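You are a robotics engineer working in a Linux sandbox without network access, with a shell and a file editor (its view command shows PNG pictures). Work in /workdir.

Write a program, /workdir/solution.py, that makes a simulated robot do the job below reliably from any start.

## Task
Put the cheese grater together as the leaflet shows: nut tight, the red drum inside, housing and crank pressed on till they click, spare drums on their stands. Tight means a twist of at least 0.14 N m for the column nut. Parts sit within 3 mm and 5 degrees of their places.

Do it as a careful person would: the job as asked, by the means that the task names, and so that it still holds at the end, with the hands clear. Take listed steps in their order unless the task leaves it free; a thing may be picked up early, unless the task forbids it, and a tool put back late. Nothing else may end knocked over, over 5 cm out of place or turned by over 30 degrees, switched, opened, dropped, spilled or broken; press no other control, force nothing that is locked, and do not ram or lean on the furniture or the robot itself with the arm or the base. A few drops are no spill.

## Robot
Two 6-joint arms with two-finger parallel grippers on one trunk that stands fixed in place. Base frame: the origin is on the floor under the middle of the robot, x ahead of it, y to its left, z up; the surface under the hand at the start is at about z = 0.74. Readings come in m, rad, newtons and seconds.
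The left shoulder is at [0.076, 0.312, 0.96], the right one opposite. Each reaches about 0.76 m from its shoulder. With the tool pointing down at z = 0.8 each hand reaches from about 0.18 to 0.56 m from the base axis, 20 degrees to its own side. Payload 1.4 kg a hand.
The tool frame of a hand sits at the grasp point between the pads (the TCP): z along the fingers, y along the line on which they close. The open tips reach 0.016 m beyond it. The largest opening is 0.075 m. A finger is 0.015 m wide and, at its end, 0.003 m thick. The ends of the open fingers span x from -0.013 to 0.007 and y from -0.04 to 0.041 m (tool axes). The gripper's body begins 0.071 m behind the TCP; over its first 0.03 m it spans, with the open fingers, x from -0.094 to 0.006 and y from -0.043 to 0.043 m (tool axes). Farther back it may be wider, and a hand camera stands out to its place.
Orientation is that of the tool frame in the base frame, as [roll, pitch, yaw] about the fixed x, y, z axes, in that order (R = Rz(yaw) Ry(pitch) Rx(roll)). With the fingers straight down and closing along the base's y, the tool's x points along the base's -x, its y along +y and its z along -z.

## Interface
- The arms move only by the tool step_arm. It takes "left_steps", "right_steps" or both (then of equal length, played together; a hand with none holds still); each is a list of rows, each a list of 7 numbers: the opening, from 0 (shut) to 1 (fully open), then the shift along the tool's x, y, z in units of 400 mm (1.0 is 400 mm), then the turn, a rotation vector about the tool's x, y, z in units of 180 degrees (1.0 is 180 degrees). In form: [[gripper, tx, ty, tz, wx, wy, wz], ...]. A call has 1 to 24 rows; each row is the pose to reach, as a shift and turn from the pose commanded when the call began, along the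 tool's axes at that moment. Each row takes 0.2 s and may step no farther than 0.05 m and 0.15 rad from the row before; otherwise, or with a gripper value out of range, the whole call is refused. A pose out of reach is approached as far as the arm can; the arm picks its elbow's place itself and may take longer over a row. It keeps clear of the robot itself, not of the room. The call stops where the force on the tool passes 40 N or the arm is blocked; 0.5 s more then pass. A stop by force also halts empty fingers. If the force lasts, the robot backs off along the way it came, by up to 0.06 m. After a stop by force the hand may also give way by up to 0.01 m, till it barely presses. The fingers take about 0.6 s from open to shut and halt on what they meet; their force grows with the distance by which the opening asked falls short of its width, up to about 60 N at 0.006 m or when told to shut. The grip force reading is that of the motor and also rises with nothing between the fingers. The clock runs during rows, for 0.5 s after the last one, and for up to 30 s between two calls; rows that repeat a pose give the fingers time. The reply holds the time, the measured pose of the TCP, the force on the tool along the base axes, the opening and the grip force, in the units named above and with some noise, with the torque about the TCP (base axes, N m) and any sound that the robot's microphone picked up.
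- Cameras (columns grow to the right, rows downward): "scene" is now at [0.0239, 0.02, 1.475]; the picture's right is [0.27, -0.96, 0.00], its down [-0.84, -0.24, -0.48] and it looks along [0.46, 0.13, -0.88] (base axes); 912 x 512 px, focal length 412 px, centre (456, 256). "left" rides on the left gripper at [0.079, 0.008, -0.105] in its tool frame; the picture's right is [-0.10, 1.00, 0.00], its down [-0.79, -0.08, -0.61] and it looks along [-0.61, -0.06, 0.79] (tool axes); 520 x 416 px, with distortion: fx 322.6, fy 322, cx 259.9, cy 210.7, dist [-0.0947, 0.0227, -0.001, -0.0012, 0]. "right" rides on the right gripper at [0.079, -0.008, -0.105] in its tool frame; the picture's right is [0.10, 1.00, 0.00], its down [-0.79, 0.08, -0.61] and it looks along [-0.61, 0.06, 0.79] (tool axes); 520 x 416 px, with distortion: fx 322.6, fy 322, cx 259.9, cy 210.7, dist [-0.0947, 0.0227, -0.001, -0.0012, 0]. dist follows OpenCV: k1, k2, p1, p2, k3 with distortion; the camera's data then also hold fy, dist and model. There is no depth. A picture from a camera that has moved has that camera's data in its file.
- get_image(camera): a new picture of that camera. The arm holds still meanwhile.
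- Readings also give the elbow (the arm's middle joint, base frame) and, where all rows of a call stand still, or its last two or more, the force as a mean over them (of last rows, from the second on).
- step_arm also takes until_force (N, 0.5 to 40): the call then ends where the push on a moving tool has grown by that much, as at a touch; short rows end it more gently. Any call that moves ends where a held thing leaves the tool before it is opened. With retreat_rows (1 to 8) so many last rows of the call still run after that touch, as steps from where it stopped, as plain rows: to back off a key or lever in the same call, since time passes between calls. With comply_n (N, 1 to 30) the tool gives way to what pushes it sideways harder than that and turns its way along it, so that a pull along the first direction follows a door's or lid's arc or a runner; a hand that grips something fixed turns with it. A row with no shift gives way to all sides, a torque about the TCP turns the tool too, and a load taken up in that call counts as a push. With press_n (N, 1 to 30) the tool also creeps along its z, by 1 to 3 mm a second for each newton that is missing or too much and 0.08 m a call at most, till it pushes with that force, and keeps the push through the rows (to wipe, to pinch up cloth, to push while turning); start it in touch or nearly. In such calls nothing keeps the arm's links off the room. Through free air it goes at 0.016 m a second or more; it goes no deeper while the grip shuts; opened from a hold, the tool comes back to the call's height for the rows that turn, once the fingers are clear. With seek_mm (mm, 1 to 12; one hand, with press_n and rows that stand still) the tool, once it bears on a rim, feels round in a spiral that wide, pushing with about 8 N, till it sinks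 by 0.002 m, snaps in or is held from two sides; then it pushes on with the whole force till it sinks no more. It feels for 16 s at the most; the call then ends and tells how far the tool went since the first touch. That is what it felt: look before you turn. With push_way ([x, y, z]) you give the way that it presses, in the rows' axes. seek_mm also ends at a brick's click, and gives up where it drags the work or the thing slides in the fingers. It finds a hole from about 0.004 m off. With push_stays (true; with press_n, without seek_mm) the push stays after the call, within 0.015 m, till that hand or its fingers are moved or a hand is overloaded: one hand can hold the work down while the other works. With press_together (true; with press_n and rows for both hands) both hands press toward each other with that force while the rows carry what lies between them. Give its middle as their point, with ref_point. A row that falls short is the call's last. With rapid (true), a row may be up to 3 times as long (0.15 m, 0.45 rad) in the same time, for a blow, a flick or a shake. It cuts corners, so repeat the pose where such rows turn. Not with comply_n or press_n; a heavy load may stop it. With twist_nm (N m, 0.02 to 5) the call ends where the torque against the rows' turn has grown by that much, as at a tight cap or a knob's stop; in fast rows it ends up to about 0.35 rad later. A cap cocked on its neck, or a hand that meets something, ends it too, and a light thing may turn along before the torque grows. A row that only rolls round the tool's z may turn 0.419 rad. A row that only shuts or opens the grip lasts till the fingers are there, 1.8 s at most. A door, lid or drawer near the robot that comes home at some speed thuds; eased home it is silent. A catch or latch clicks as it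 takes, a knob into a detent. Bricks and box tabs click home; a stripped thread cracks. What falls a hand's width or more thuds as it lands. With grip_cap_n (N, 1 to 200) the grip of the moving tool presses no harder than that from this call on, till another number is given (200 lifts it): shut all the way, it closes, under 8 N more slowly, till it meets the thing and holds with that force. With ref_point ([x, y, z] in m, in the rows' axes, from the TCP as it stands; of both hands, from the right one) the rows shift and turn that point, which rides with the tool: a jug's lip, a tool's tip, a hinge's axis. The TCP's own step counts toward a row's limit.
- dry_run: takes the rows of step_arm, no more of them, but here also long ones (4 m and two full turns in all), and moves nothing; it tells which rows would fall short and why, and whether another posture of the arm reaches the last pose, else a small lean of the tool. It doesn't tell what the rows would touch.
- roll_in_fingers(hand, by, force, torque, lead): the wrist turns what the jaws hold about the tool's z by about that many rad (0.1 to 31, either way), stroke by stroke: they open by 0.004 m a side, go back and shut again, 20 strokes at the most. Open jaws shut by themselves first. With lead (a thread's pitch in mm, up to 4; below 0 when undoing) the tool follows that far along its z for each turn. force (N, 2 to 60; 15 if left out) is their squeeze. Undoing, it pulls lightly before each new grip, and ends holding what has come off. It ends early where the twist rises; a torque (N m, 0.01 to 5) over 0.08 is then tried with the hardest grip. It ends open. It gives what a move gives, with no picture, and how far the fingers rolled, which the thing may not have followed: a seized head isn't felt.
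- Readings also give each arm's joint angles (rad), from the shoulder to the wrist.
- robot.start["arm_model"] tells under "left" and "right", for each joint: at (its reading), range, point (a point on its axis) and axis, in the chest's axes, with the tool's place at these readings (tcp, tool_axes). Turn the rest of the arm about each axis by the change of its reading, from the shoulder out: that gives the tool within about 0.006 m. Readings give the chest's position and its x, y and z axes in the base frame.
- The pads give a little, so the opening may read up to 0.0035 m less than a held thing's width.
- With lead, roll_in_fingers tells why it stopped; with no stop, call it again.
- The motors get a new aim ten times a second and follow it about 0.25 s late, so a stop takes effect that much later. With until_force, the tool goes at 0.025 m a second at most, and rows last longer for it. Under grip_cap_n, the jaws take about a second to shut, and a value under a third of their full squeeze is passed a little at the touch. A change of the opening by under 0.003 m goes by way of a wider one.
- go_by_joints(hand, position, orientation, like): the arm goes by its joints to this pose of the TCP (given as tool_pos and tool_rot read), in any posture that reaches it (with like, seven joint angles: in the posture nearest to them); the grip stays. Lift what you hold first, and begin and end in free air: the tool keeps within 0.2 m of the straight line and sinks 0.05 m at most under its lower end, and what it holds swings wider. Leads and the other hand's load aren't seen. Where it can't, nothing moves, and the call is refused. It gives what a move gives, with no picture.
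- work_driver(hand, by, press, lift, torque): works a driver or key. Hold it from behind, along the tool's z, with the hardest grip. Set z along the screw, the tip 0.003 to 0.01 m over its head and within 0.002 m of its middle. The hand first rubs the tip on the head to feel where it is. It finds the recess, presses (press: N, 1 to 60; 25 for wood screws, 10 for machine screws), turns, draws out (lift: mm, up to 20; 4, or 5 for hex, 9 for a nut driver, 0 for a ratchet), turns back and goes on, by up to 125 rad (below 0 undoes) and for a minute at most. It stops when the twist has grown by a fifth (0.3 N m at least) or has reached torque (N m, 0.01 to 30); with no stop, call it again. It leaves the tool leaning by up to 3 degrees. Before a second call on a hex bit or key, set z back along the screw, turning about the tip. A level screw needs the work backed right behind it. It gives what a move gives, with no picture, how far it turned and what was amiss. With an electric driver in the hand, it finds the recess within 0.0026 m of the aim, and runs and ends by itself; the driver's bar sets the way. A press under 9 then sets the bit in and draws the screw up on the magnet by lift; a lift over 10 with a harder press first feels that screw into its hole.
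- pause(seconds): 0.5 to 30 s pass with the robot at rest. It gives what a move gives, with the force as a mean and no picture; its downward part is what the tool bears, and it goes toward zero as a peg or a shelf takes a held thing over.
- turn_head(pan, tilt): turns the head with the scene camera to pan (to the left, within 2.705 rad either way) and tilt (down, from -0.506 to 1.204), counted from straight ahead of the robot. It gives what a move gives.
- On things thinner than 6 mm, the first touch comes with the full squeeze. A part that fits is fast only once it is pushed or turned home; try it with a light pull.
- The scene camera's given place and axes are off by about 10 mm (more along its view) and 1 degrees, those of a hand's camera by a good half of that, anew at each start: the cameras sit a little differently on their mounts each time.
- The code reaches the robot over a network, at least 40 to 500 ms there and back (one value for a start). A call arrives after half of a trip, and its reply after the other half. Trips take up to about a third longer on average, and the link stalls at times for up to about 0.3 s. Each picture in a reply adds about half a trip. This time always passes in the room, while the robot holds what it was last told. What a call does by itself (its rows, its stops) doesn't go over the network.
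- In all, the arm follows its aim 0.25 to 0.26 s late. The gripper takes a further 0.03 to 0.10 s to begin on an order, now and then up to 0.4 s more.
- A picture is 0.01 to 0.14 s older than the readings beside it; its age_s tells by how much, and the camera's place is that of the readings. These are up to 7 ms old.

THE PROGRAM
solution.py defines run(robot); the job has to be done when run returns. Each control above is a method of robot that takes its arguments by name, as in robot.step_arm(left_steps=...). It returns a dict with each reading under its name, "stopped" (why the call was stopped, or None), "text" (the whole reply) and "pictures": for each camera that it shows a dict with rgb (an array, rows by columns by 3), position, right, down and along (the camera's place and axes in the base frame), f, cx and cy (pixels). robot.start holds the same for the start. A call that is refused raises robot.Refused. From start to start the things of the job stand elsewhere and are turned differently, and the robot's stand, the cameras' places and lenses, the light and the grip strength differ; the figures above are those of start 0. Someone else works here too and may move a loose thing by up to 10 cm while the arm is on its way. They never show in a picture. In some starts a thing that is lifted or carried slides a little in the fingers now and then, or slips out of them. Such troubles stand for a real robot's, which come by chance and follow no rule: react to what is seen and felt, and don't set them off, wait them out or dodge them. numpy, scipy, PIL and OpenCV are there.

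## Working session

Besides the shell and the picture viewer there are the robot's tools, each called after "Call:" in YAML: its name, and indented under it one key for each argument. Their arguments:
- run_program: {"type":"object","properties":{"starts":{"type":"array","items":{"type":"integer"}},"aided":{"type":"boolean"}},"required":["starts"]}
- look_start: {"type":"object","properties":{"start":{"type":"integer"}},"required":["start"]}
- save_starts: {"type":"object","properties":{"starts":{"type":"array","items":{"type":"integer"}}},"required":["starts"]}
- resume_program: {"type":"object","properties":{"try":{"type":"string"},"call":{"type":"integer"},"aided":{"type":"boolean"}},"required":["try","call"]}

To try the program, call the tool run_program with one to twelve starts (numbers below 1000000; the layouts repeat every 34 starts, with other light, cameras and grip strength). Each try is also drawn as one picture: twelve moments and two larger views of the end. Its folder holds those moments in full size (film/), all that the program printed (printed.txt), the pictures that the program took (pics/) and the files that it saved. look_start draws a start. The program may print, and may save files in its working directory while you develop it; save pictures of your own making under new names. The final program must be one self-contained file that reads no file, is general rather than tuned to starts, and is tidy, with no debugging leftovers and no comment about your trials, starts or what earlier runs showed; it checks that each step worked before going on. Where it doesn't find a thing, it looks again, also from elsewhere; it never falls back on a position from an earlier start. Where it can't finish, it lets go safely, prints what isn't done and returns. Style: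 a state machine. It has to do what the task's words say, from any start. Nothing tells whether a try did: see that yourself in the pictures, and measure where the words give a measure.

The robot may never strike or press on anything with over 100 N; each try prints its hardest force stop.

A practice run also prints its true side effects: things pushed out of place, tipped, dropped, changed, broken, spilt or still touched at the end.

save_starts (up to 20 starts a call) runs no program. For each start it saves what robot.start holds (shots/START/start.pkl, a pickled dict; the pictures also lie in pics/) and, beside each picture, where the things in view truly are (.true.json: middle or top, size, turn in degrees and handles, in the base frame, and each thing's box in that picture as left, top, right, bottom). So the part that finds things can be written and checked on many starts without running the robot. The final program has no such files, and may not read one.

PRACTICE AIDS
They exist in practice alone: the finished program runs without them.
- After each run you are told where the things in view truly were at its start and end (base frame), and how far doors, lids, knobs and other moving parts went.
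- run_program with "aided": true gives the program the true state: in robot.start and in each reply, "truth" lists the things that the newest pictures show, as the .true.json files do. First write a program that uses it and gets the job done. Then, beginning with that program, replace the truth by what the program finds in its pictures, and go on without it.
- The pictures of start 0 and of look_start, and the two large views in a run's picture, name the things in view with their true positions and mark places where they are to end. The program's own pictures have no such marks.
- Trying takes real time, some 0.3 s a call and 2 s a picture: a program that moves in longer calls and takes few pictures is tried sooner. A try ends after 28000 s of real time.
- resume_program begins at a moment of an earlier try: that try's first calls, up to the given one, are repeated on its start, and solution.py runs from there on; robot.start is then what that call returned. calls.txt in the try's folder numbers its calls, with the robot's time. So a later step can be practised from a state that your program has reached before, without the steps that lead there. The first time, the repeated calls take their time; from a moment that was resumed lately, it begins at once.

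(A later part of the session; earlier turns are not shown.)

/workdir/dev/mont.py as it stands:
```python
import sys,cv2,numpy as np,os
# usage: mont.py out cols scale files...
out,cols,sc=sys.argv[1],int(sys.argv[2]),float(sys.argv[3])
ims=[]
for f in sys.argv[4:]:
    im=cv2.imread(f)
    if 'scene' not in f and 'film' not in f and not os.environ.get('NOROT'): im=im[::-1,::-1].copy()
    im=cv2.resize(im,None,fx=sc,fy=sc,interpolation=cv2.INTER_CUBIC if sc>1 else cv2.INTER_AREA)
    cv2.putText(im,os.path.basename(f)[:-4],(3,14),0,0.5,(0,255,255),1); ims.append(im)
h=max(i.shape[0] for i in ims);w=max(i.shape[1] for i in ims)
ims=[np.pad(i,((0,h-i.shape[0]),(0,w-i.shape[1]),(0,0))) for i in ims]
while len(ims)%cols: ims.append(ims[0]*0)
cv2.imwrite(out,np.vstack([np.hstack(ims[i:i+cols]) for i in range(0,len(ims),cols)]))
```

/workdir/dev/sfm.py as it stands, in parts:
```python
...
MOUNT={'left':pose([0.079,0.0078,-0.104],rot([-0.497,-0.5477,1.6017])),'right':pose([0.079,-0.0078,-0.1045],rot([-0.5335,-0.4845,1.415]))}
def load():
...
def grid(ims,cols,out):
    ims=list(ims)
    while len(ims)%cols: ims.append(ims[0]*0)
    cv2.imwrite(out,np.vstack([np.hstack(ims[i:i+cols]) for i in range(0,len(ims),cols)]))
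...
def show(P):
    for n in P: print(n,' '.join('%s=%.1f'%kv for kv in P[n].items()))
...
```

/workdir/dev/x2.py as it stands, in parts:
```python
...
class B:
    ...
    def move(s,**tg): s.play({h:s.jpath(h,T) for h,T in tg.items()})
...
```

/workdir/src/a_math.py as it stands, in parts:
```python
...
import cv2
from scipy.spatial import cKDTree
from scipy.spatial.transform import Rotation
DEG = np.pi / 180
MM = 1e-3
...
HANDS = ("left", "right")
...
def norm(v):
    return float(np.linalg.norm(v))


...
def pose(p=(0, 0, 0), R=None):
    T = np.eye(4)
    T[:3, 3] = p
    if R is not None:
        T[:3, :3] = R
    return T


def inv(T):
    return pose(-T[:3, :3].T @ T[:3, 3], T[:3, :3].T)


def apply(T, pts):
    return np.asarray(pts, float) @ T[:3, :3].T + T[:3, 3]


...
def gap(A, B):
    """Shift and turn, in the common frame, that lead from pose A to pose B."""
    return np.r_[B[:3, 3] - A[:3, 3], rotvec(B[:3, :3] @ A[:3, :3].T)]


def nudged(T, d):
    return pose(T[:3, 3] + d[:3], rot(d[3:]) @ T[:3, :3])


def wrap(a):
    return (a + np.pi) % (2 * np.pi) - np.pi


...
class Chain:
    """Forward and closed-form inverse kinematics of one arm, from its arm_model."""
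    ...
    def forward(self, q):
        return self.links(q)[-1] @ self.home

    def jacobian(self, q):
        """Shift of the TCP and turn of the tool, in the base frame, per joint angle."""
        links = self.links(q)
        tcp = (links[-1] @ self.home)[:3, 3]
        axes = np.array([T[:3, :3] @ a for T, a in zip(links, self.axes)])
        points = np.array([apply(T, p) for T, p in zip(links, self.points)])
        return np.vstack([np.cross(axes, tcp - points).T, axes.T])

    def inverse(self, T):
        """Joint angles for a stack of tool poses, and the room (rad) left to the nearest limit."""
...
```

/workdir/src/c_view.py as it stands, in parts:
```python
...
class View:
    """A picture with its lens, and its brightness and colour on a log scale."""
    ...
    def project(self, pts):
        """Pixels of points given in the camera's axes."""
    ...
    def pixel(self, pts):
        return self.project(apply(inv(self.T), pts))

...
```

View /workdir/v/a.png

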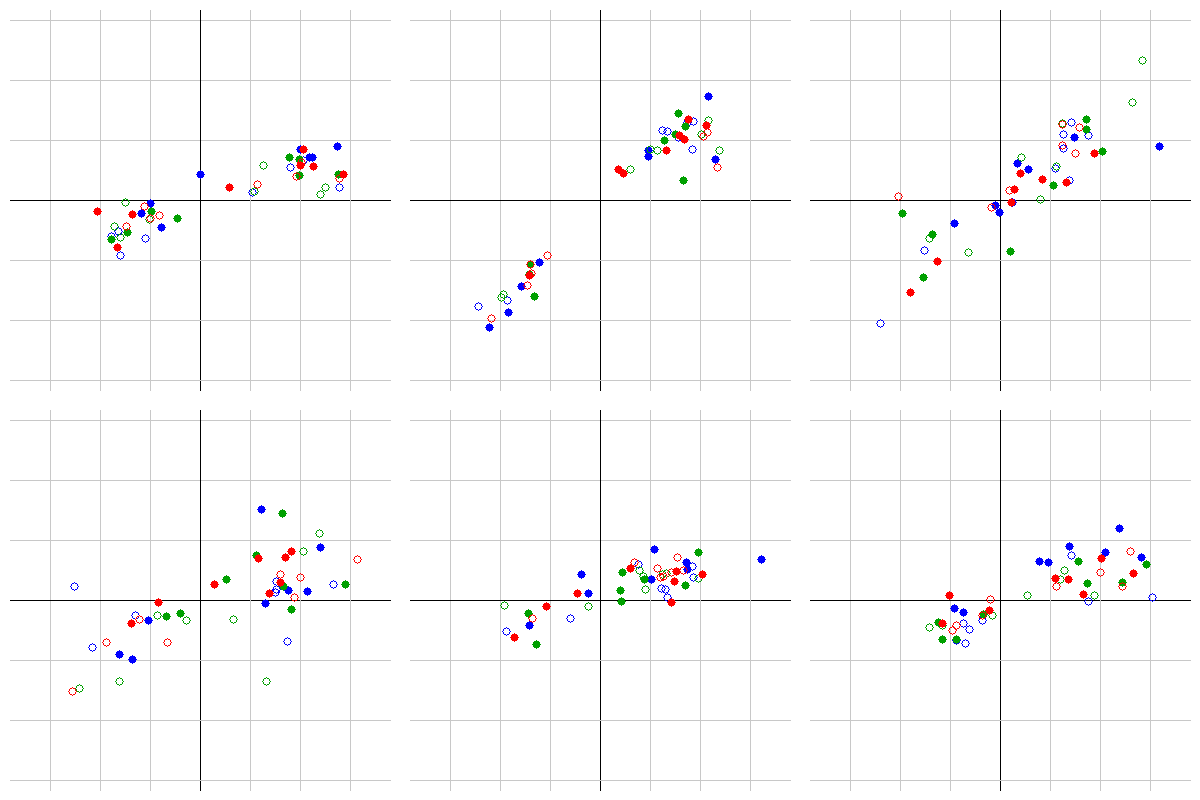

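```bash
cd /workdir; cat > /tmp/k.py <<'EOF'
exec(open('src/a_math.py').read())
import pickle,glob
np.set_printoptions(precision=2,suppress=True,linewidth=200)
d=pickle.load(open('shots/4/start.pkl','rb'))
ch={h:Chain(d['arm_model'][h],[0,0,.96]) for h in HANDS}
L=pickle.load(open('runs/007_start4/log.pkl','rb'))
h='right'
for e in L:
    if e[0]=='pic' and e[2]=='push':
        r=e[5]; q=np.array(r[h+'_joint angles'])[Chain.USED]; qc=ch[h].inverse(e[6][h])[0][0]
        print((q-qc)*1e3, ch[h].jacobian(q).T@np.r_[r[h+'_ft_force'],r[h+'_wrist_torque']], r[h+'_wrist_torque'])
X=[];Y=[]
for f in sorted(glob.glob('runs/009*/log.pkl')):
    for e in pickle.load(open(f,'rb')):
        if e[0]=='move':
            for h in HANDS:
                r=e[2]; q=np.array(r[h+'_joint angles'])[Chain.USED]; qc=ch[h].inverse(e[1][h])[0][0]
                X.append(q-qc); Y.append(ch[h].jacobian(q).T@np.r_[r[h+'_ft_force'],r[h+'_wrist_torque']])
X=np.array(X);Y=np.array(Y)
print((X*Y).sum(0)/(X*X).sum(0),[np.corrcoef(X[:,j],Y[:,j])[0,1].round(2) for j in range(6)],Y.std(0))
EOF
python3 /tmp/k.py
```

```text
[ -0.63  25.8   18.49 -43.84  -1.33  -0.03] [-0.17 -1.62 -0.79  0.13  0.06 -0.02] [0.04, -0.04, 0.0]
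[ -0.63  16.3   11.34 -28.18  -1.33  -0.03] [ 0.18 -2.05 -0.44  0.71 -0.07  0.  ] [0.03, -0.06, 0.01]
[ -0.63   5.43   4.77 -10.75  -1.33  -0.03] [-0.45 -2.95 -1.02  0.65  0.14 -0.04] [0.08, -0.04, -0.01]
[-0.63 -5.78 -1.2   6.43 -1.33 -0.03] [ 0.02 -4.44 -1.82  0.73 -0.   -0.01] [0.04, -0.09, 0.01]
[ -0.63 -15.32  -6.59  22.37   0.67  -0.03] [-0.54 -5.07 -2.2   0.71  0.2  -0.04] [0.07, -0.09, -0.02]
[ -0.63 -27.2  -11.4   39.06   0.67  -0.03] [-0.15 -6.05 -2.21  1.25  0.02 -0.02] [0.09, -0.08, 0.0]
[ -0.63 -39.41 -15.64  55.5    0.67  -0.03] [-0.13 -6.34 -2.2   1.37  0.05 -0.05] [0.12, -0.16, 0.02]
[ -0.63 -49.93 -21.3   71.68   0.67  -0.03] [ 0.2  -7.49 -2.    2.16 -0.15  0.02] [0.22, -0.2, -0.01]
[  1.37 -62.77 -24.39  87.61   0.67  -0.03] [ 0.09 -7.94 -2.05  2.37 -0.11 -0.  ] [0.21, -0.18, 0.0]
[  1.37 -72.9  -31.9  108.26   0.67  -0.03] [ 0.11 -9.6  -2.8   2.55 -0.11 -0.03] [0.28, -0.27, 0.02]
[22.96 11.71 49.84  4.   -7.49  4.8 ] [np.float64(0.36), np.float64(0.27), np.float64(0.46), np.float64(0.04), np.float64(-0.27), np.float64(0.34)] [0.24 0.44 0.88 0.57 0.1  0.06]
```

```bash
cd /workdir; cat > /tmp/k.py <<'EOF'
exec(open('dev/sfm.py').read())
for f in ('v/ba3.pkl','v/ba4.pkl'):
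    Ts,Hs,P,T=pickle.load(open(f,'rb')); show(P)
EOF
python3 /tmp/k.py; python3 dev/mont.py v/a.png 2 1 runs/009_start{8,9,30}/pics/006_scene.png shots/19/pics/000_scene.png
```

```text
base hx=130.0 hy=80.1 r=19.8 h=12.0 c=1.8 gx=-96.2 gy=44.3 bx=-26.1 by=44.3 sr=22.0 sh=9.5 sc=3.1 cx=-24.1 cy=-34.8 ci=25.0 co=29.0 ch=3.5 cc=2.0 rx=55.0 ry=6.1 rhx=22.4 rhy=61.4 rw=3.6 rh=3.9 rc=1.5 tx=55.5 ty=47.0 tr=2.8 th=32.0
column hx=22.1 hy=61.2 h=5.4 hy0=41.0 hr=3.4 py=-41.4 px=17.0 pw=15.0 ph=65.3 pr=4.2 tx=12.5 ty=10.5 th=85.3 tc=2.0
housing R=30.5 Ri=28.3 L=36.9 zc=50.7 wall=3.0 hr=8.0 hx=25.2 hy=22.2 hw=3.3 h0=-2.7 top=96.0 hc=4.5 sx=17.1 sy=15.6 s0=-2.6
drum R=29.1 fh=8.7 r=26.0 b0=21.6 b1=60.0 e=70.5 c=2.5 e2=74.7 nr=7.9 nh=83.0 sr=5.4 top=96.8 ri=23.0
chute hx=28.9 hy=25.7 r=7.8 top=53.7 w=2.2 l0=11.0 l1=8.1 l2=11.1 ix=22.1 iy=19.1 tx=25.6 ty=22.6 tw=3.5
pusher hx=20.1 hy=17.9 r=1.5 h=60.3 fx=25.0 fy=22.4 fr=3.4 fh=63.1 kr=11.1 top=82.3 kc=2.2
cup r0=23.9 r1=28.5 top=51.3 w=3.7 fl=4.7
nut r=13.9 top=16.0 c=0.1
crank hr=10.9 hh=21.1 a0=15.5 a1=21.1 aw=6.5 L=55.0 kr=10.9 k0=14.5 top=56.1 sr=5.5 kc=3.5
board hx=430.0 hy=165.0 h=12.0 ry=158.8 rw=5.7 rh=35.3 rx=429.5 kx=286.3 ky=82.9 kh=7.8 kz=19.7
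base hx=130.0 hy=80.0 r=19.7 h=12.0 c=1.8 gx=-96.1 gy=44.3 bx=-26.0 by=44.3 sr=22.0 sh=9.5 sc=3.1 cx=-24.0 cy=-34.9 ci=25.0 co=29.0 ch=3.0 cc=2.0 rx=55.0 ry=6.1 rhx=22.4 rhy=61.4 rw=3.6 rh=3.9 rc=1.5 tx=55.4 ty=47.0 tr=2.8 th=32.0
column hx=22.1 hy=61.2 h=5.5 hy0=41.0 hr=3.4 py=-41.5 px=17.0 pw=15.0 ph=65.2 pr=4.1 tx=12.4 ty=10.5 th=85.1 tc=2.1
housing R=30.4 Ri=28.3 L=36.8 zc=50.6 wall=2.9 hr=8.0 hx=25.1 hy=22.2 hw=3.3 h0=-2.7 top=95.8 hc=4.5 sx=17.1 sy=15.5 s0=-2.5
drum R=29.1 fh=8.7 r=25.9 b0=21.4 b1=59.9 e=70.4 c=2.5 e2=74.5 nr=7.9 nh=82.7 sr=5.5 top=96.5 ri=23.0
chute hx=28.9 hy=25.7 r=7.9 top=53.5 w=2.3 l0=10.9 l1=8.0 l2=11.1 ix=22.1 iy=19.1 tx=25.6 ty=22.6 tw=3.5
pusher hx=19.9 hy=17.9 r=1.3 h=60.3 fx=25.0 fy=22.4 fr=3.5 fh=63.1 kr=11.1 top=82.4 kc=2.2
cup r0=23.9 r1=28.5 top=51.2 w=3.7 fl=4.7
nut r=13.9 top=16.0 c=0.1
crank hr=10.9 hh=21.1 a0=15.6 a1=21.1 aw=6.4 L=55.0 kr=10.9 k0=14.6 top=56.2 sr=5.5 kc=3.6
board hx=430.0 hy=165.0 h=12.0 ry=158.8 rw=5.7 rh=35.2 rx=429.5 kx=286.1 ky=83.0 kh=7.9 kz=20.0
```

View /workdir/v/a.png

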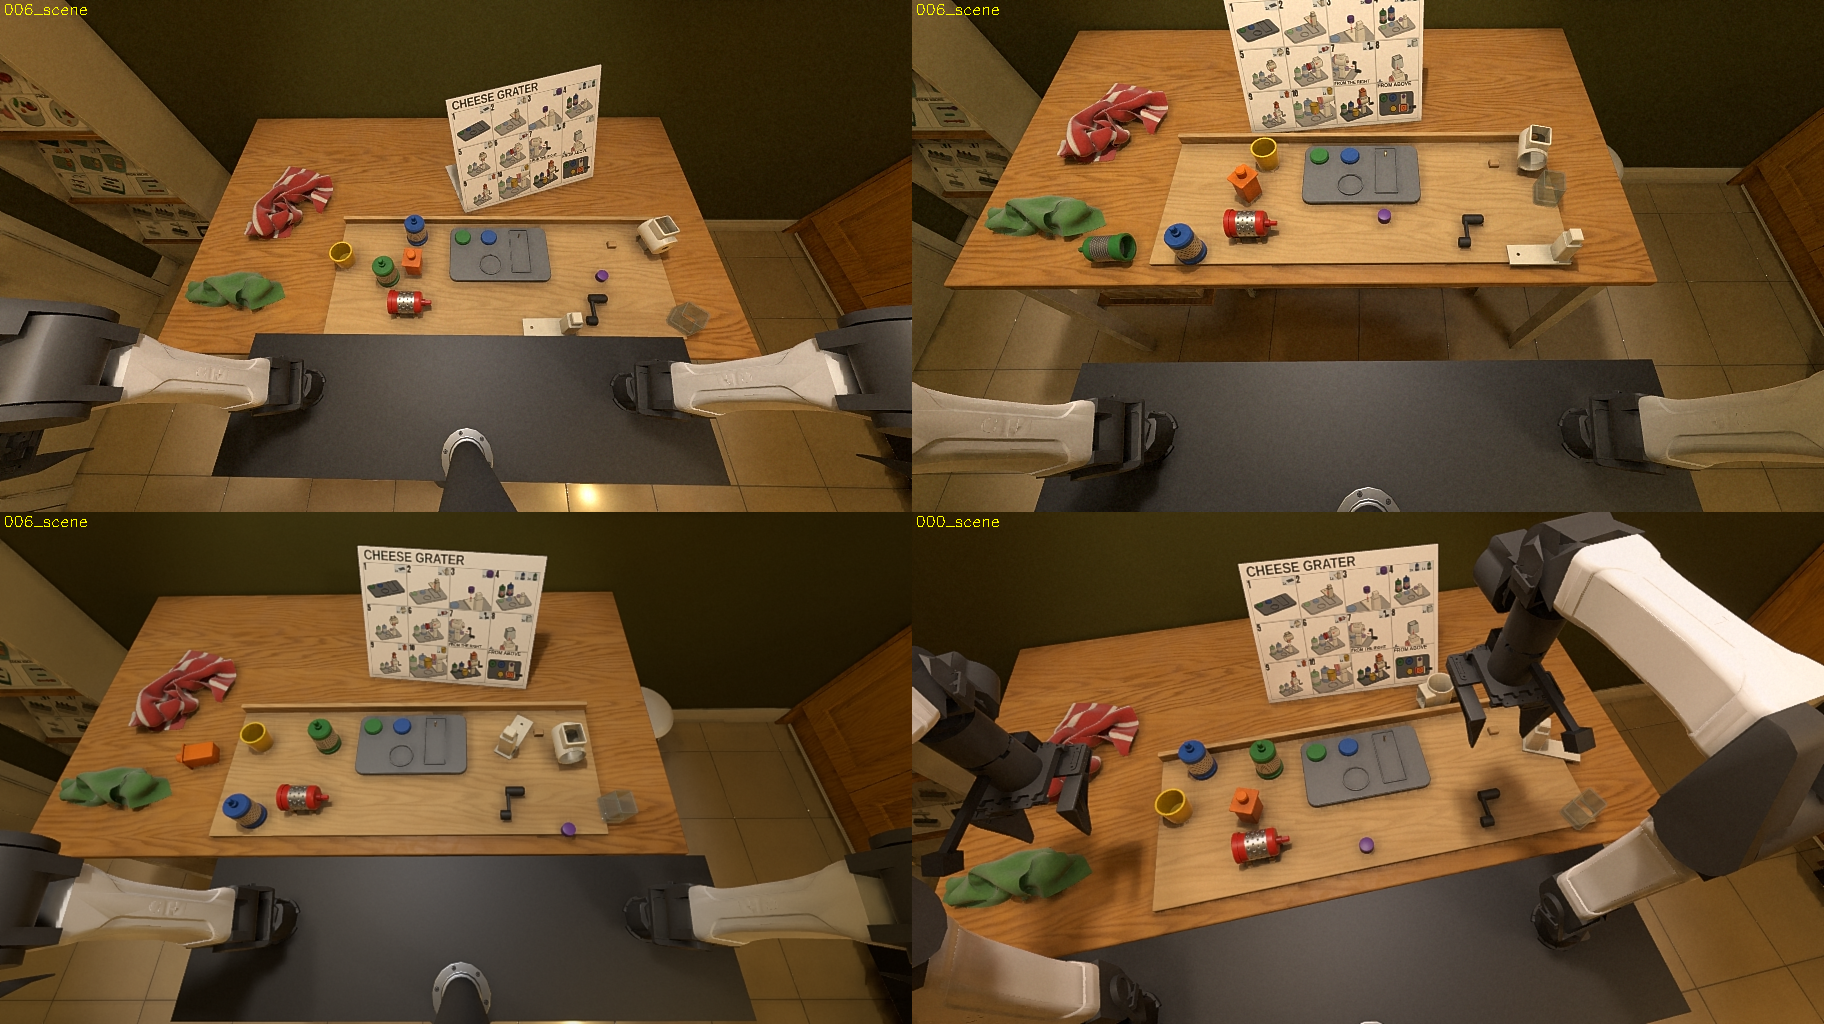

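```bash
cd /workdir; python3 - <<'EOF'
s=open('src/a_math.py').read()
s=s.replace('''def wrap(a):''','''def carry(d):
    """Maps a small motion about one point to the same motion about a point that lies d away."""
    A = np.eye(6)
    A[:3, 3:] = [[0, d[2], -d[1]], [-d[2], 0, d[0]], [d[1], -d[0], 0]]
    return A


def both(R):
    """Applies a rotation to the shift and to the turn of a small motion."""
    A = np.zeros((6, 6))
    A[:3, :3] = A[3:, 3:] = R[:3, :3]
    return A


def spread(shift, turn):
    """Covariance of a small motion, from deviations in mm and degrees."""
    return np.diag(np.r_[np.ones(3) * shift * MM, np.ones(3) * turn * DEG] ** 2)


def wrap(a):''')
s=s.replace('from scipy.spatial import cKDTree','from scipy.linalg import block_diag\nfrom scipy.spatial import cKDTree')
open('src/a_math.py','w').write(s)
EOF
cat > src/e_belief.py <<'EOF'


# ----------------------------------------------------------------------------
# What is known of the arms, the cameras and the things: one Kalman filter
# ----------------------------------------------------------------------------

class Belief:
    """The joint covariance of all estimates; each owner keeps and corrects its own values."""

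    def __init__(self):
        self.cov = np.zeros((0, 0))
        self.owners = []

    def enrol(self, owner, cov):
        owner.slot = slice(len(self.cov), len(self.cov) + len(cov))
        self.cov = block_diag(self.cov, cov) if len(self.cov) else cov
        self.owners.append(owner)

    def rows(self, slot):
        return np.eye(len(self.cov))[slot]

    def doubt(self, J):
        return J @ self.cov @ J.T

    def redefine(self, slot, J, noise):
        """The errors in a slot become J times the present errors, plus noise."""
        across = J @ self.cov
        self.cov[slot], self.cov[:, slot] = across, across.T
        self.cov[slot, slot] = across @ J.T + noise

    def learn(self, J, H, b):
        """Takes in a measurement of J times the errors, given by its normal equations."""
        gain = self.cov @ J.T @ np.linalg.inv(np.eye(len(H)) + H @ self.doubt(J))
        step = gain @ b
        self.cov = self.cov - gain @ H @ J @ self.cov
        self.cov = (self.cov + self.cov.T) / 2
        for owner in self.owners:
            owner.correct(step[owner.slot])


class Frame:
    """An estimated pose, in the room or riding on another frame."""

    def __init__(self, belief, parent, local, cov):
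        self.belief, self.parent, self.local = belief, parent, local
        belief.enrol(self, cov)

    @property
    def T(self):
        return self.local if self.parent is None else self.parent.T @ self.local

    def correct(self, step):
        self.local = nudged(self.local, step[:6])

    def slopes(self):
        """How this frame moves in the room with each error."""
        own = self.belief.rows(self.slot)[:6]
        if self.parent is None:
            return own
        P = self.parent.T
        return both(P) @ own + carry(P[:3, :3] @ self.local[:3, 3]) @ self.parent.slopes()

    def seen_from(self, other):
        """This frame's pose in the axes of another, and how that moves with each error."""
        if other is None:
            return self.T, self.slopes()
        A, B = other.T, self.T
        return inv(A) @ B, both(A).T @ (self.slopes() - carry(B[:3, 3] - A[:3, 3]) @ other.slopes())

    def ride_on(self, parent):
        self.local, J = self.seen_from(parent)
        self.parent = parent
        self.belief.redefine(self.slot, J, 0)

    def put(self, parent, local, cov):
        self.parent, self.local = parent, local
        self.belief.redefine(self.slot, 0 * self.belief.rows(self.slot), cov)

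    def loosen(self, cov, about):
        """Allows for an unseen motion, given in the axes of the pose `about` and around its origin."""
        about = about if self.parent is None else inv(self.parent.T) @ about
        A = carry(self.local[:3, 3] - about[:3, 3]) @ both(about)
        self.belief.cov[self.slot, self.slot] += A @ cov @ A.T


class Camera(Frame):
    """A camera's mount, the error of its focal length and centre, and its colour cast."""

    def __init__(self, belief, name, parent, local, cov):
        super().__init__(belief, parent, local, block_diag(cov, np.eye(3) * 1.5 ** 2))
        self.name, self.lens, self.cast = name, np.zeros(3), None

    def correct(self, step):
        super().correct(step)
        self.lens = self.lens + step[6:]


class Tool(Frame):
    """Where a hand truly is, given the motor readings: joint zeros, sag, play and the stand."""

    ZERO = np.array([14, 14, 14, 35, 30, 35]) * 1e-3
    SAG, SAG_DOUBT = np.array([[0, 1, 1.5, 4, 4, 4], [0, 1, 1.5, 4, 4, 4]]) * 1e-3
    PLAY, PLAY_DOUBT = np.array([[0, 1, 1, 2, 2, 2], [0, 1, 1, 2, 2, 2]]) * 1e-3
    WOBBLE = np.array([1.0, 0.7, 0.7, 1.5, 2.0, 2.0]) * 1e-3

    def __init__(self, belief, chain, q):
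        self.belief, self.chain, self.q = belief, chain, q
        self.terms = np.array([np.zeros(6), self.SAG, self.PLAY, np.zeros(6)])
        self.foot = pose(chain.points[0])
        doubts = np.r_[self.ZERO, self.SAG_DOUBT, self.PLAY_DOUBT, self.WOBBLE]
        belief.enrol(self, block_diag(spread(8, 0.6), np.diag(doubts ** 2)))
        self.parent, self.local = None, self.place(q)

    @property
    def stand(self):
        return self.foot @ pose(-self.chain.points[0])

    def factors(self, q):
        """What the terms of each joint's error are multiplied by: 1, gravity's torque, its sign, 1."""
        links = self.chain.links(q)
        joints = np.array([apply(T, p) for T, p in zip(links, self.chain.points)])
        axes = np.array([T[:3, :3] @ a for T, a in zip(links, self.chain.axes)])
        hand = apply(links[5] @ self.chain.home, [-0.04, 0, -0.11])
        torque = np.zeros(6)
        for weight, at, borne_by in ((12, joints[2], 2), (9, joints[3], 3), (5, joints[4], 4), (10, hand, 6)):
            lever = at - joints
            torque[:borne_by] += weight * (axes[:, 1] * lever[:, 0] - axes[:, 0] * lever[:, 1])[:borne_by]
        return np.array([np.ones(6), torque, np.tanh(torque / 0.05), np.ones(6)])

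    def bend(self, q):
        return (self.terms * self.factors(q)).sum(0)

    def place(self, q):
        return self.stand @ self.chain.forward(q + self.bend(q))

    def joints_for(self, T):
        """The readings at which the hand truly stands at T."""
        bent = self.chain.inverse(inv(self.stand) @ T)[0][0]
        return bent - self.bend(bent - self.bend(bent))

    def correct(self, step):
        self.foot = nudged(self.foot, step[:6])
        self.terms = self.terms + step[6:].reshape(4, 6)
        self.local = self.place(self.q)

    def slopes(self):
        J = both(self.foot) @ self.chain.jacobian(self.q + self.bend(self.q))
        own = np.hstack([carry(self.T[:3, 3] - self.foot[:3, 3])] + [J * f for f in self.factors(self.q)])
        return own @ self.belief.rows(self.slot)

    def follow(self, q):
        """Takes new readings; what was learnt of the unsteady part fades as the joints move."""
        keep = np.exp(-norm(q - self.q) / 0.5) * (1 - 0.3 * np.tanh(np.abs(q - self.q) / 0.01))
        slot = slice(self.slot.stop - 6, self.slot.stop)
        self.belief.redefine(slot, keep[:, None] * self.belief.rows(slot), np.diag((1 - keep ** 2) * self.WOBBLE ** 2))
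        self.terms[3] *= keep
        self.q, self.local = q, self.place(q)
EOF
cat > /tmp/k.py <<'EOF'
exec(open('dev/sfm.py').read()); exec(open('src/e_belief.py').read())
V=load(); Ts,Hs,P,T=pickle.load(open(sys.argv[1],'rb'))
d0=pickle.load(open(f'shots/4/start.pkl','rb'))
out={}
for h in HANDS:
    B=Belief(); tool=Tool(B,Chain(d0['arm_model'][h],[0,0,0.96]),np.zeros(6)); cam=Camera(B,h,tool,MOUNT[h],spread(4.5,0.5))
    E=[]
    for v,t,H in zip(V,Ts,Hs):
        if v.cam!=h: continue
        C=np.linalg.inv(H)
        if np.sqrt(np.trace(C[3:,3:]))>0.004: continue
        tool.follow(tool.chain.inverse(v.told@inv(MOUNT[h]))[0][0])
        W=np.linalg.inv(2*C+spread(.2,.05)); e=gap(cam.T,t); J=cam.slopes(); c2=e@np.linalg.solve(B.doubt(J)+np.linalg.inv(W),e)
        E.append(c2)
        if c2<40: B.learn(J,W,W@e)
        if len(E) in(3,6,12): print(h,len(E),gap(MOUNT[h],cam.local)*1e3,np.sqrt(np.diag(B.cov)[cam.slot][:6])*1e3)
    print(np.round(E)); print(h,gap(MOUNT[h],cam.local)*1e3,np.sqrt(np.diag(B.cov)[cam.slot][:6])*1e3); print(tool.terms*1e3,gap(pose(tool.chain.points[0]),tool.foot)*1e3)
    out[h]=(tool.terms,tool.foot,cam.local)
pickle.dump(out,open('v/cal4.pkl','wb'))
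print(open('runs/009_start8/pics/021_left.json').read())
EOF
python3 /tmp/k.py v/ba4.pkl | grep -E '^(left|right) \['; python3 /tmp/k.py v/ba3.pkl
```

```text
left [-3.56  0.14  5.7   0.79  4.59 -1.6 ] [0.12 0.99 0.38 0.46 0.49 8.2 ]
right [ 3.47  1.05  4.27 13.33  5.29  1.86] [0.1  1.04 0.31 0.38 0.42 8.18]
left 3 [-2.17  0.64 -2.86 -0.68 -2.36 -0.87] [0.42 1.08 3.44 1.78 1.91 8.29]
left 6 [-2.4   0.15  3.53  0.09 -0.97 -2.13] [0.34 1.02 2.43 1.06 1.13 8.23]
left 12 [-2.71  0.26  3.09  0.95 -0.42 -1.75] [0.21 1.01 0.95 0.71 0.84 8.23]
[ 2.  9.  8.  9.  8. 11. 10.  7. 12.  4.  2. 10. 14.  3.  7.  8. 13.  5.  4.  5.  8.  9. 10. 18. 18. 15.  2.  7.  4. 13.  7.  2.  1.  5.]
left [-2.7   0.22  2.38  1.42 -1.71 -1.47] [0.12 0.99 0.38 0.46 0.5  8.21]
[[ 5.85  5.    4.95 32.79 18.73 -1.49]
 [ 0.    0.21  0.76  7.16  3.34  4.03]
 [ 0.    1.03  1.03  1.52  1.53  2.15]
 [-0.68 -0.3  -0.53 -0.18  1.07  0.72]] [ 12.76   1.06  -1.59   4.66 -12.16  -3.28]
right 3 [ 4.75  1.62  0.62 13.25 -2.92  1.13] [0.6  1.08 3.22 1.72 1.58 8.23]
right 6 [ 5.1   1.56  4.16 13.46 -2.47  1.67] [0.32 1.06 1.47 1.08 1.11 8.18]
right 12 [ 5.12  1.39  2.98 12.88 -2.67  3.18] [0.21 1.05 0.93 0.74 0.81 8.16]
[ 4.  5.  8.  5.  3.  6.  2.  4. 10. 18.  5.  7.  1.  3. 21. 11.  4.  6.  6.  2.  7. 18.  8. 10.  7.  3.  2. 13.  1.  6. 14. 14.  5.  4.  3.  5.  8. 18.  6. 12.]
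right [ 4.45  1.02  1.17 13.19 -1.34  2.9 ] [0.1  1.04 0.31 0.38 0.42 8.15]
[[  5.23  -2.5   -4.05 -46.51  19.76  33.93]
 [  0.     0.48   1.78   3.04   4.21   3.79]
 [  0.     0.99   0.98   2.3    1.75   0.94]
 [  1.23   0.66   0.56  -0.41   1.76  -2.14]] [-7.81 -0.76  3.75 -2.76 -4.53  1.92]
{"position": [0.2794, 0.2069, 1.0243], "right": [0.0824, 0.9966, 0.0037], "down": [0.7998, -0.0684, 0.5963], "along": [0.5945, -0.0461, -0.8028], "f": 322.6, "cx": 259.9, "cy": 210.7, "fy": 322.0, "dist": [-0.0947, 0.0227, -0.001, -0.0012, 0], "model": "radial", "age_s": 0.089}
```

```bash
cd /workdir; cat > /tmp/k.py <<'EOF'
exec(open('dev/sfm.py').read()); exec(open('src/e_belief.py').read())
cal=pickle.load(open('v/cal4.pkl','rb')); d0=pickle.load(open(f'shots/4/start.pkl','rb'))
L=pickle.load(open('runs/007_start4/log.pkl','rb'))
B=Belief(); tool={h:Tool(B,Chain(d0['arm_model'][h],[0,0,0.96]),np.zeros(6)) for h in HANDS}
for h in HANDS: tool[h].terms,tool[h].foot=cal[h][:2]
ims=[]
for e in L:
    if e[0]=='pic' and e[2] in('grip','other'):
        v=View(e[3]); r=e[5]; T={h:tool[h].place(np.array(r[h+'_joint angles'])[Chain.USED]) for h in HANDS}
        v.T=T[e[1]]@cal[e[1]][2]; w=r['right_grip_width']*500; print(w)
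        X=apply(T['right'],[0,0,-.005] if e[2]=='grip' else [-.01,0,-.03]); out=520; p=apply(inv(v.T),X); c=v.project(p); s=out/((.11 if e[2]=='grip' else .15)/p[2]*v.focal[0])
        A=np.array([[-s,0,out/2+s*c[0]],[0,-s,out/2+s*c[1]]])
        im=cv2.warpAffine(v.rgb[...,::-1],A,(out,out),flags=cv2.INTER_CUBIC); im=(255*(im/255.)**.5).astype(np.uint8)
        for sg in(-1,1):
            for pl in ([[-13,w,-16],[-13,w,16],[7,w,16],[7,w,-16],[-13,w,-16]],[[-13,w,0],[7,w,0]]):
                u=v.pixel(apply(T['right'],np.array(pl)*[1,sg,1]*MM))@A[:,:2].T+A[:,2]
                cv2.polylines(im,[np.round(u*16).astype(np.int32)],False,(0,255,0),1,cv2.LINE_AA,4)
        ims.append(im)
grid(ims[:6],3,'v/a.png')
EOF
python3 /tmp/k.py
```

```text
19.0
0.0
37.5
37.5
37.5
0.0
37.35
```

View /workdir/v/a.png

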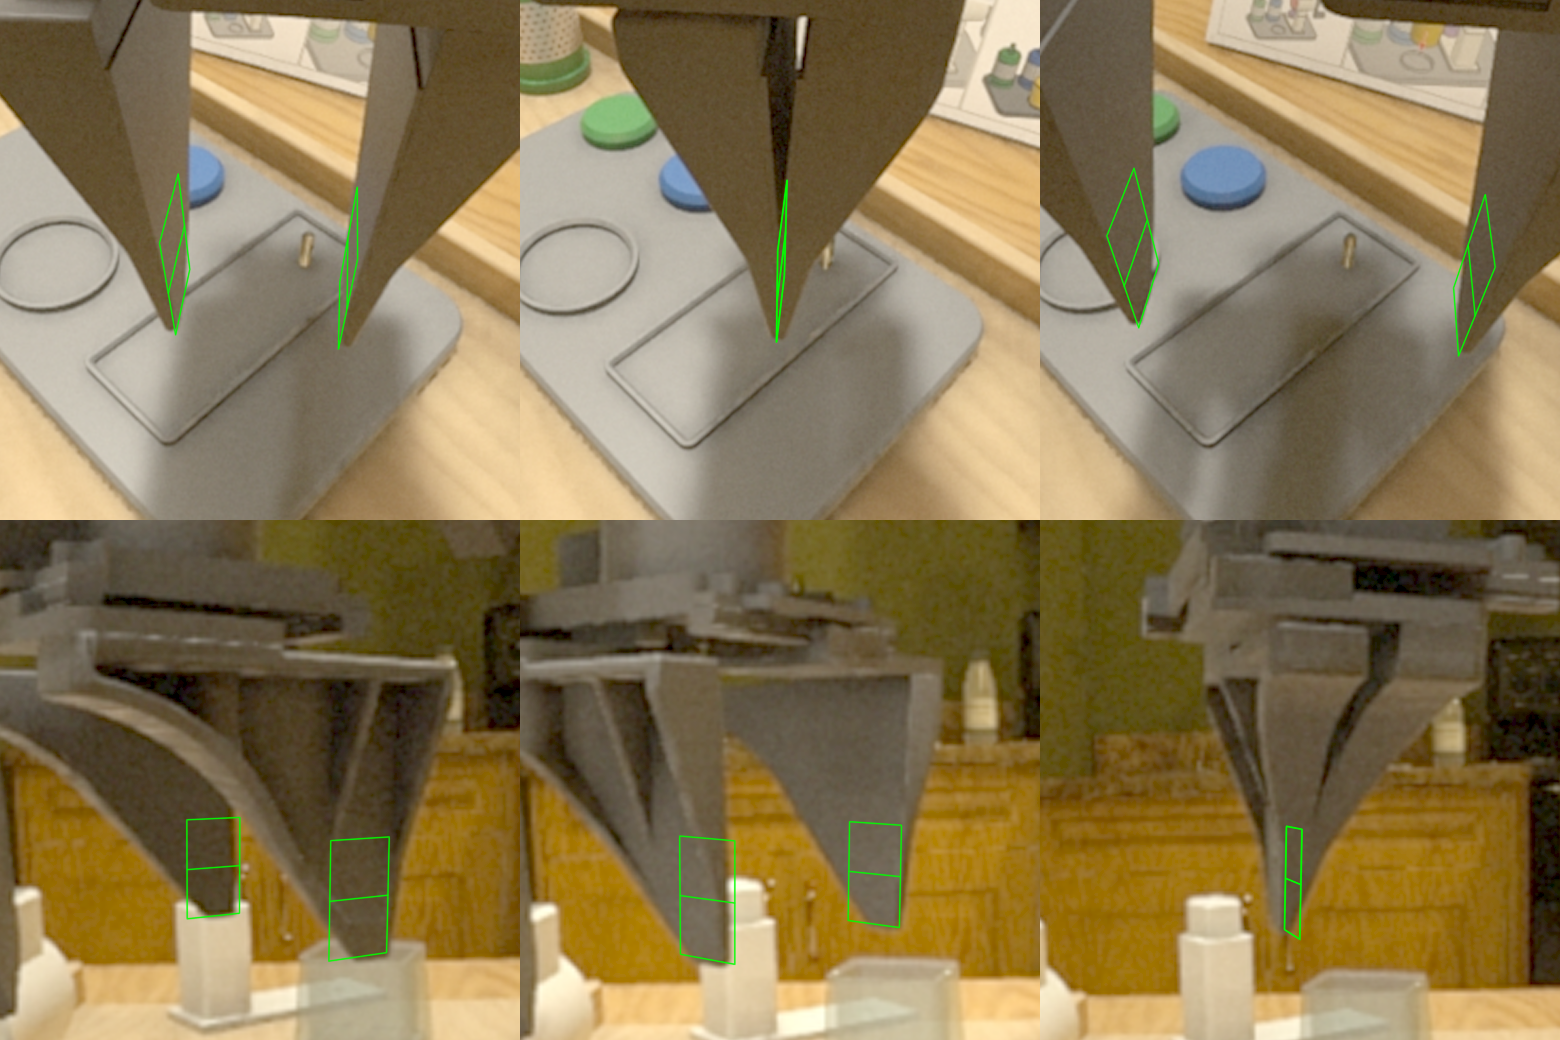

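```bash
cd /workdir; cat > /tmp/k.py <<'EOF'
exec(open('dev/sfm.py').read()); exec(open('src/e_belief.py').read())
cal=pickle.load(open('v/cal4.pkl','rb')); d0=pickle.load(open(f'shots/4/start.pkl','rb'))
L=pickle.load(open('runs/007_start4/log.pkl','rb'))
B=Belief(); tool={h:Tool(B,Chain(d0['arm_model'][h],[0,0,0.96]),np.zeros(6)) for h in HANDS}
for h in HANDS: tool[h].terms,tool[h].foot=cal[h][:2]
ims=[]
F=[(16,-6,6,2.2),(-3,-21,9,6.5),(-20,-35,11,13),(-40,-52,14,21),(-54,-80,15.5,25),(-62,-90,16.5,25)]
for e in L:
    if e[0]=='pic' and e[2] in('grip','other'):
        v=View(e[3]); r=e[5]; T={h:tool[h].place(np.array(r[h+'_joint angles'])[Chain.USED]) for h in HANDS}
        v.focal=np.array([320,320.]); v.centre=np.array([259.5,207.5])
        v.T=T[e[1]]@cal[e[1]][2]; w=r['right_grip_width']*500
        X=apply(T['right'],[0,0,-.025] if e[2]=='grip' else [-.01,0,-.07]); out=520; p=apply(inv(v.T),X); c=v.project(p); s=out/((.18 if e[2]=='grip' else .22)/p[2]*v.focal[0])
        A=np.array([[-s,0,out/2+s*c[0]],[0,-s,out/2+s*c[1]]])
        im=cv2.warpAffine(v.rgb[...,::-1],A,(out,out),flags=cv2.INTER_CUBIC); im=(255*(im/255.)**.5).astype(np.uint8)
        for sg in(-1,1):
            R=np.array([[[b,w,z],[f,w,z],[f,w+t,z],[b,w+t,z],[b,w,z]] for z,b,f,t in F])
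            rail=np.array([[[-94,0,z],[-94,43,z],[6,43,z],[6,0,z]] for z in(-71,-85)])
            a=np.linspace(0,np.pi,9); cyl=[np.c_[-44+30*np.cos(a),30*np.sin(a),z+0*a] for z in(-100,-140)]
            for pl in list(R)+list(R.transpose(1,0,2))+list(rail)+cyl+[[[-14,0,-105],[85,0,-110]]]:
                u=v.pixel(apply(T['right'],np.array(pl)*[1,sg,1]*MM))@A[:,:2].T+A[:,2]
                cv2.polylines(im,[np.round(u*16).astype(np.int32)],False,(0,255,0),1,cv2.LINE_AA,4)
        ims.append(im)
grid(ims[1:7],3,'v/a.png')
EOF
python3 /tmp/k.py
```

```text
(no output)
```

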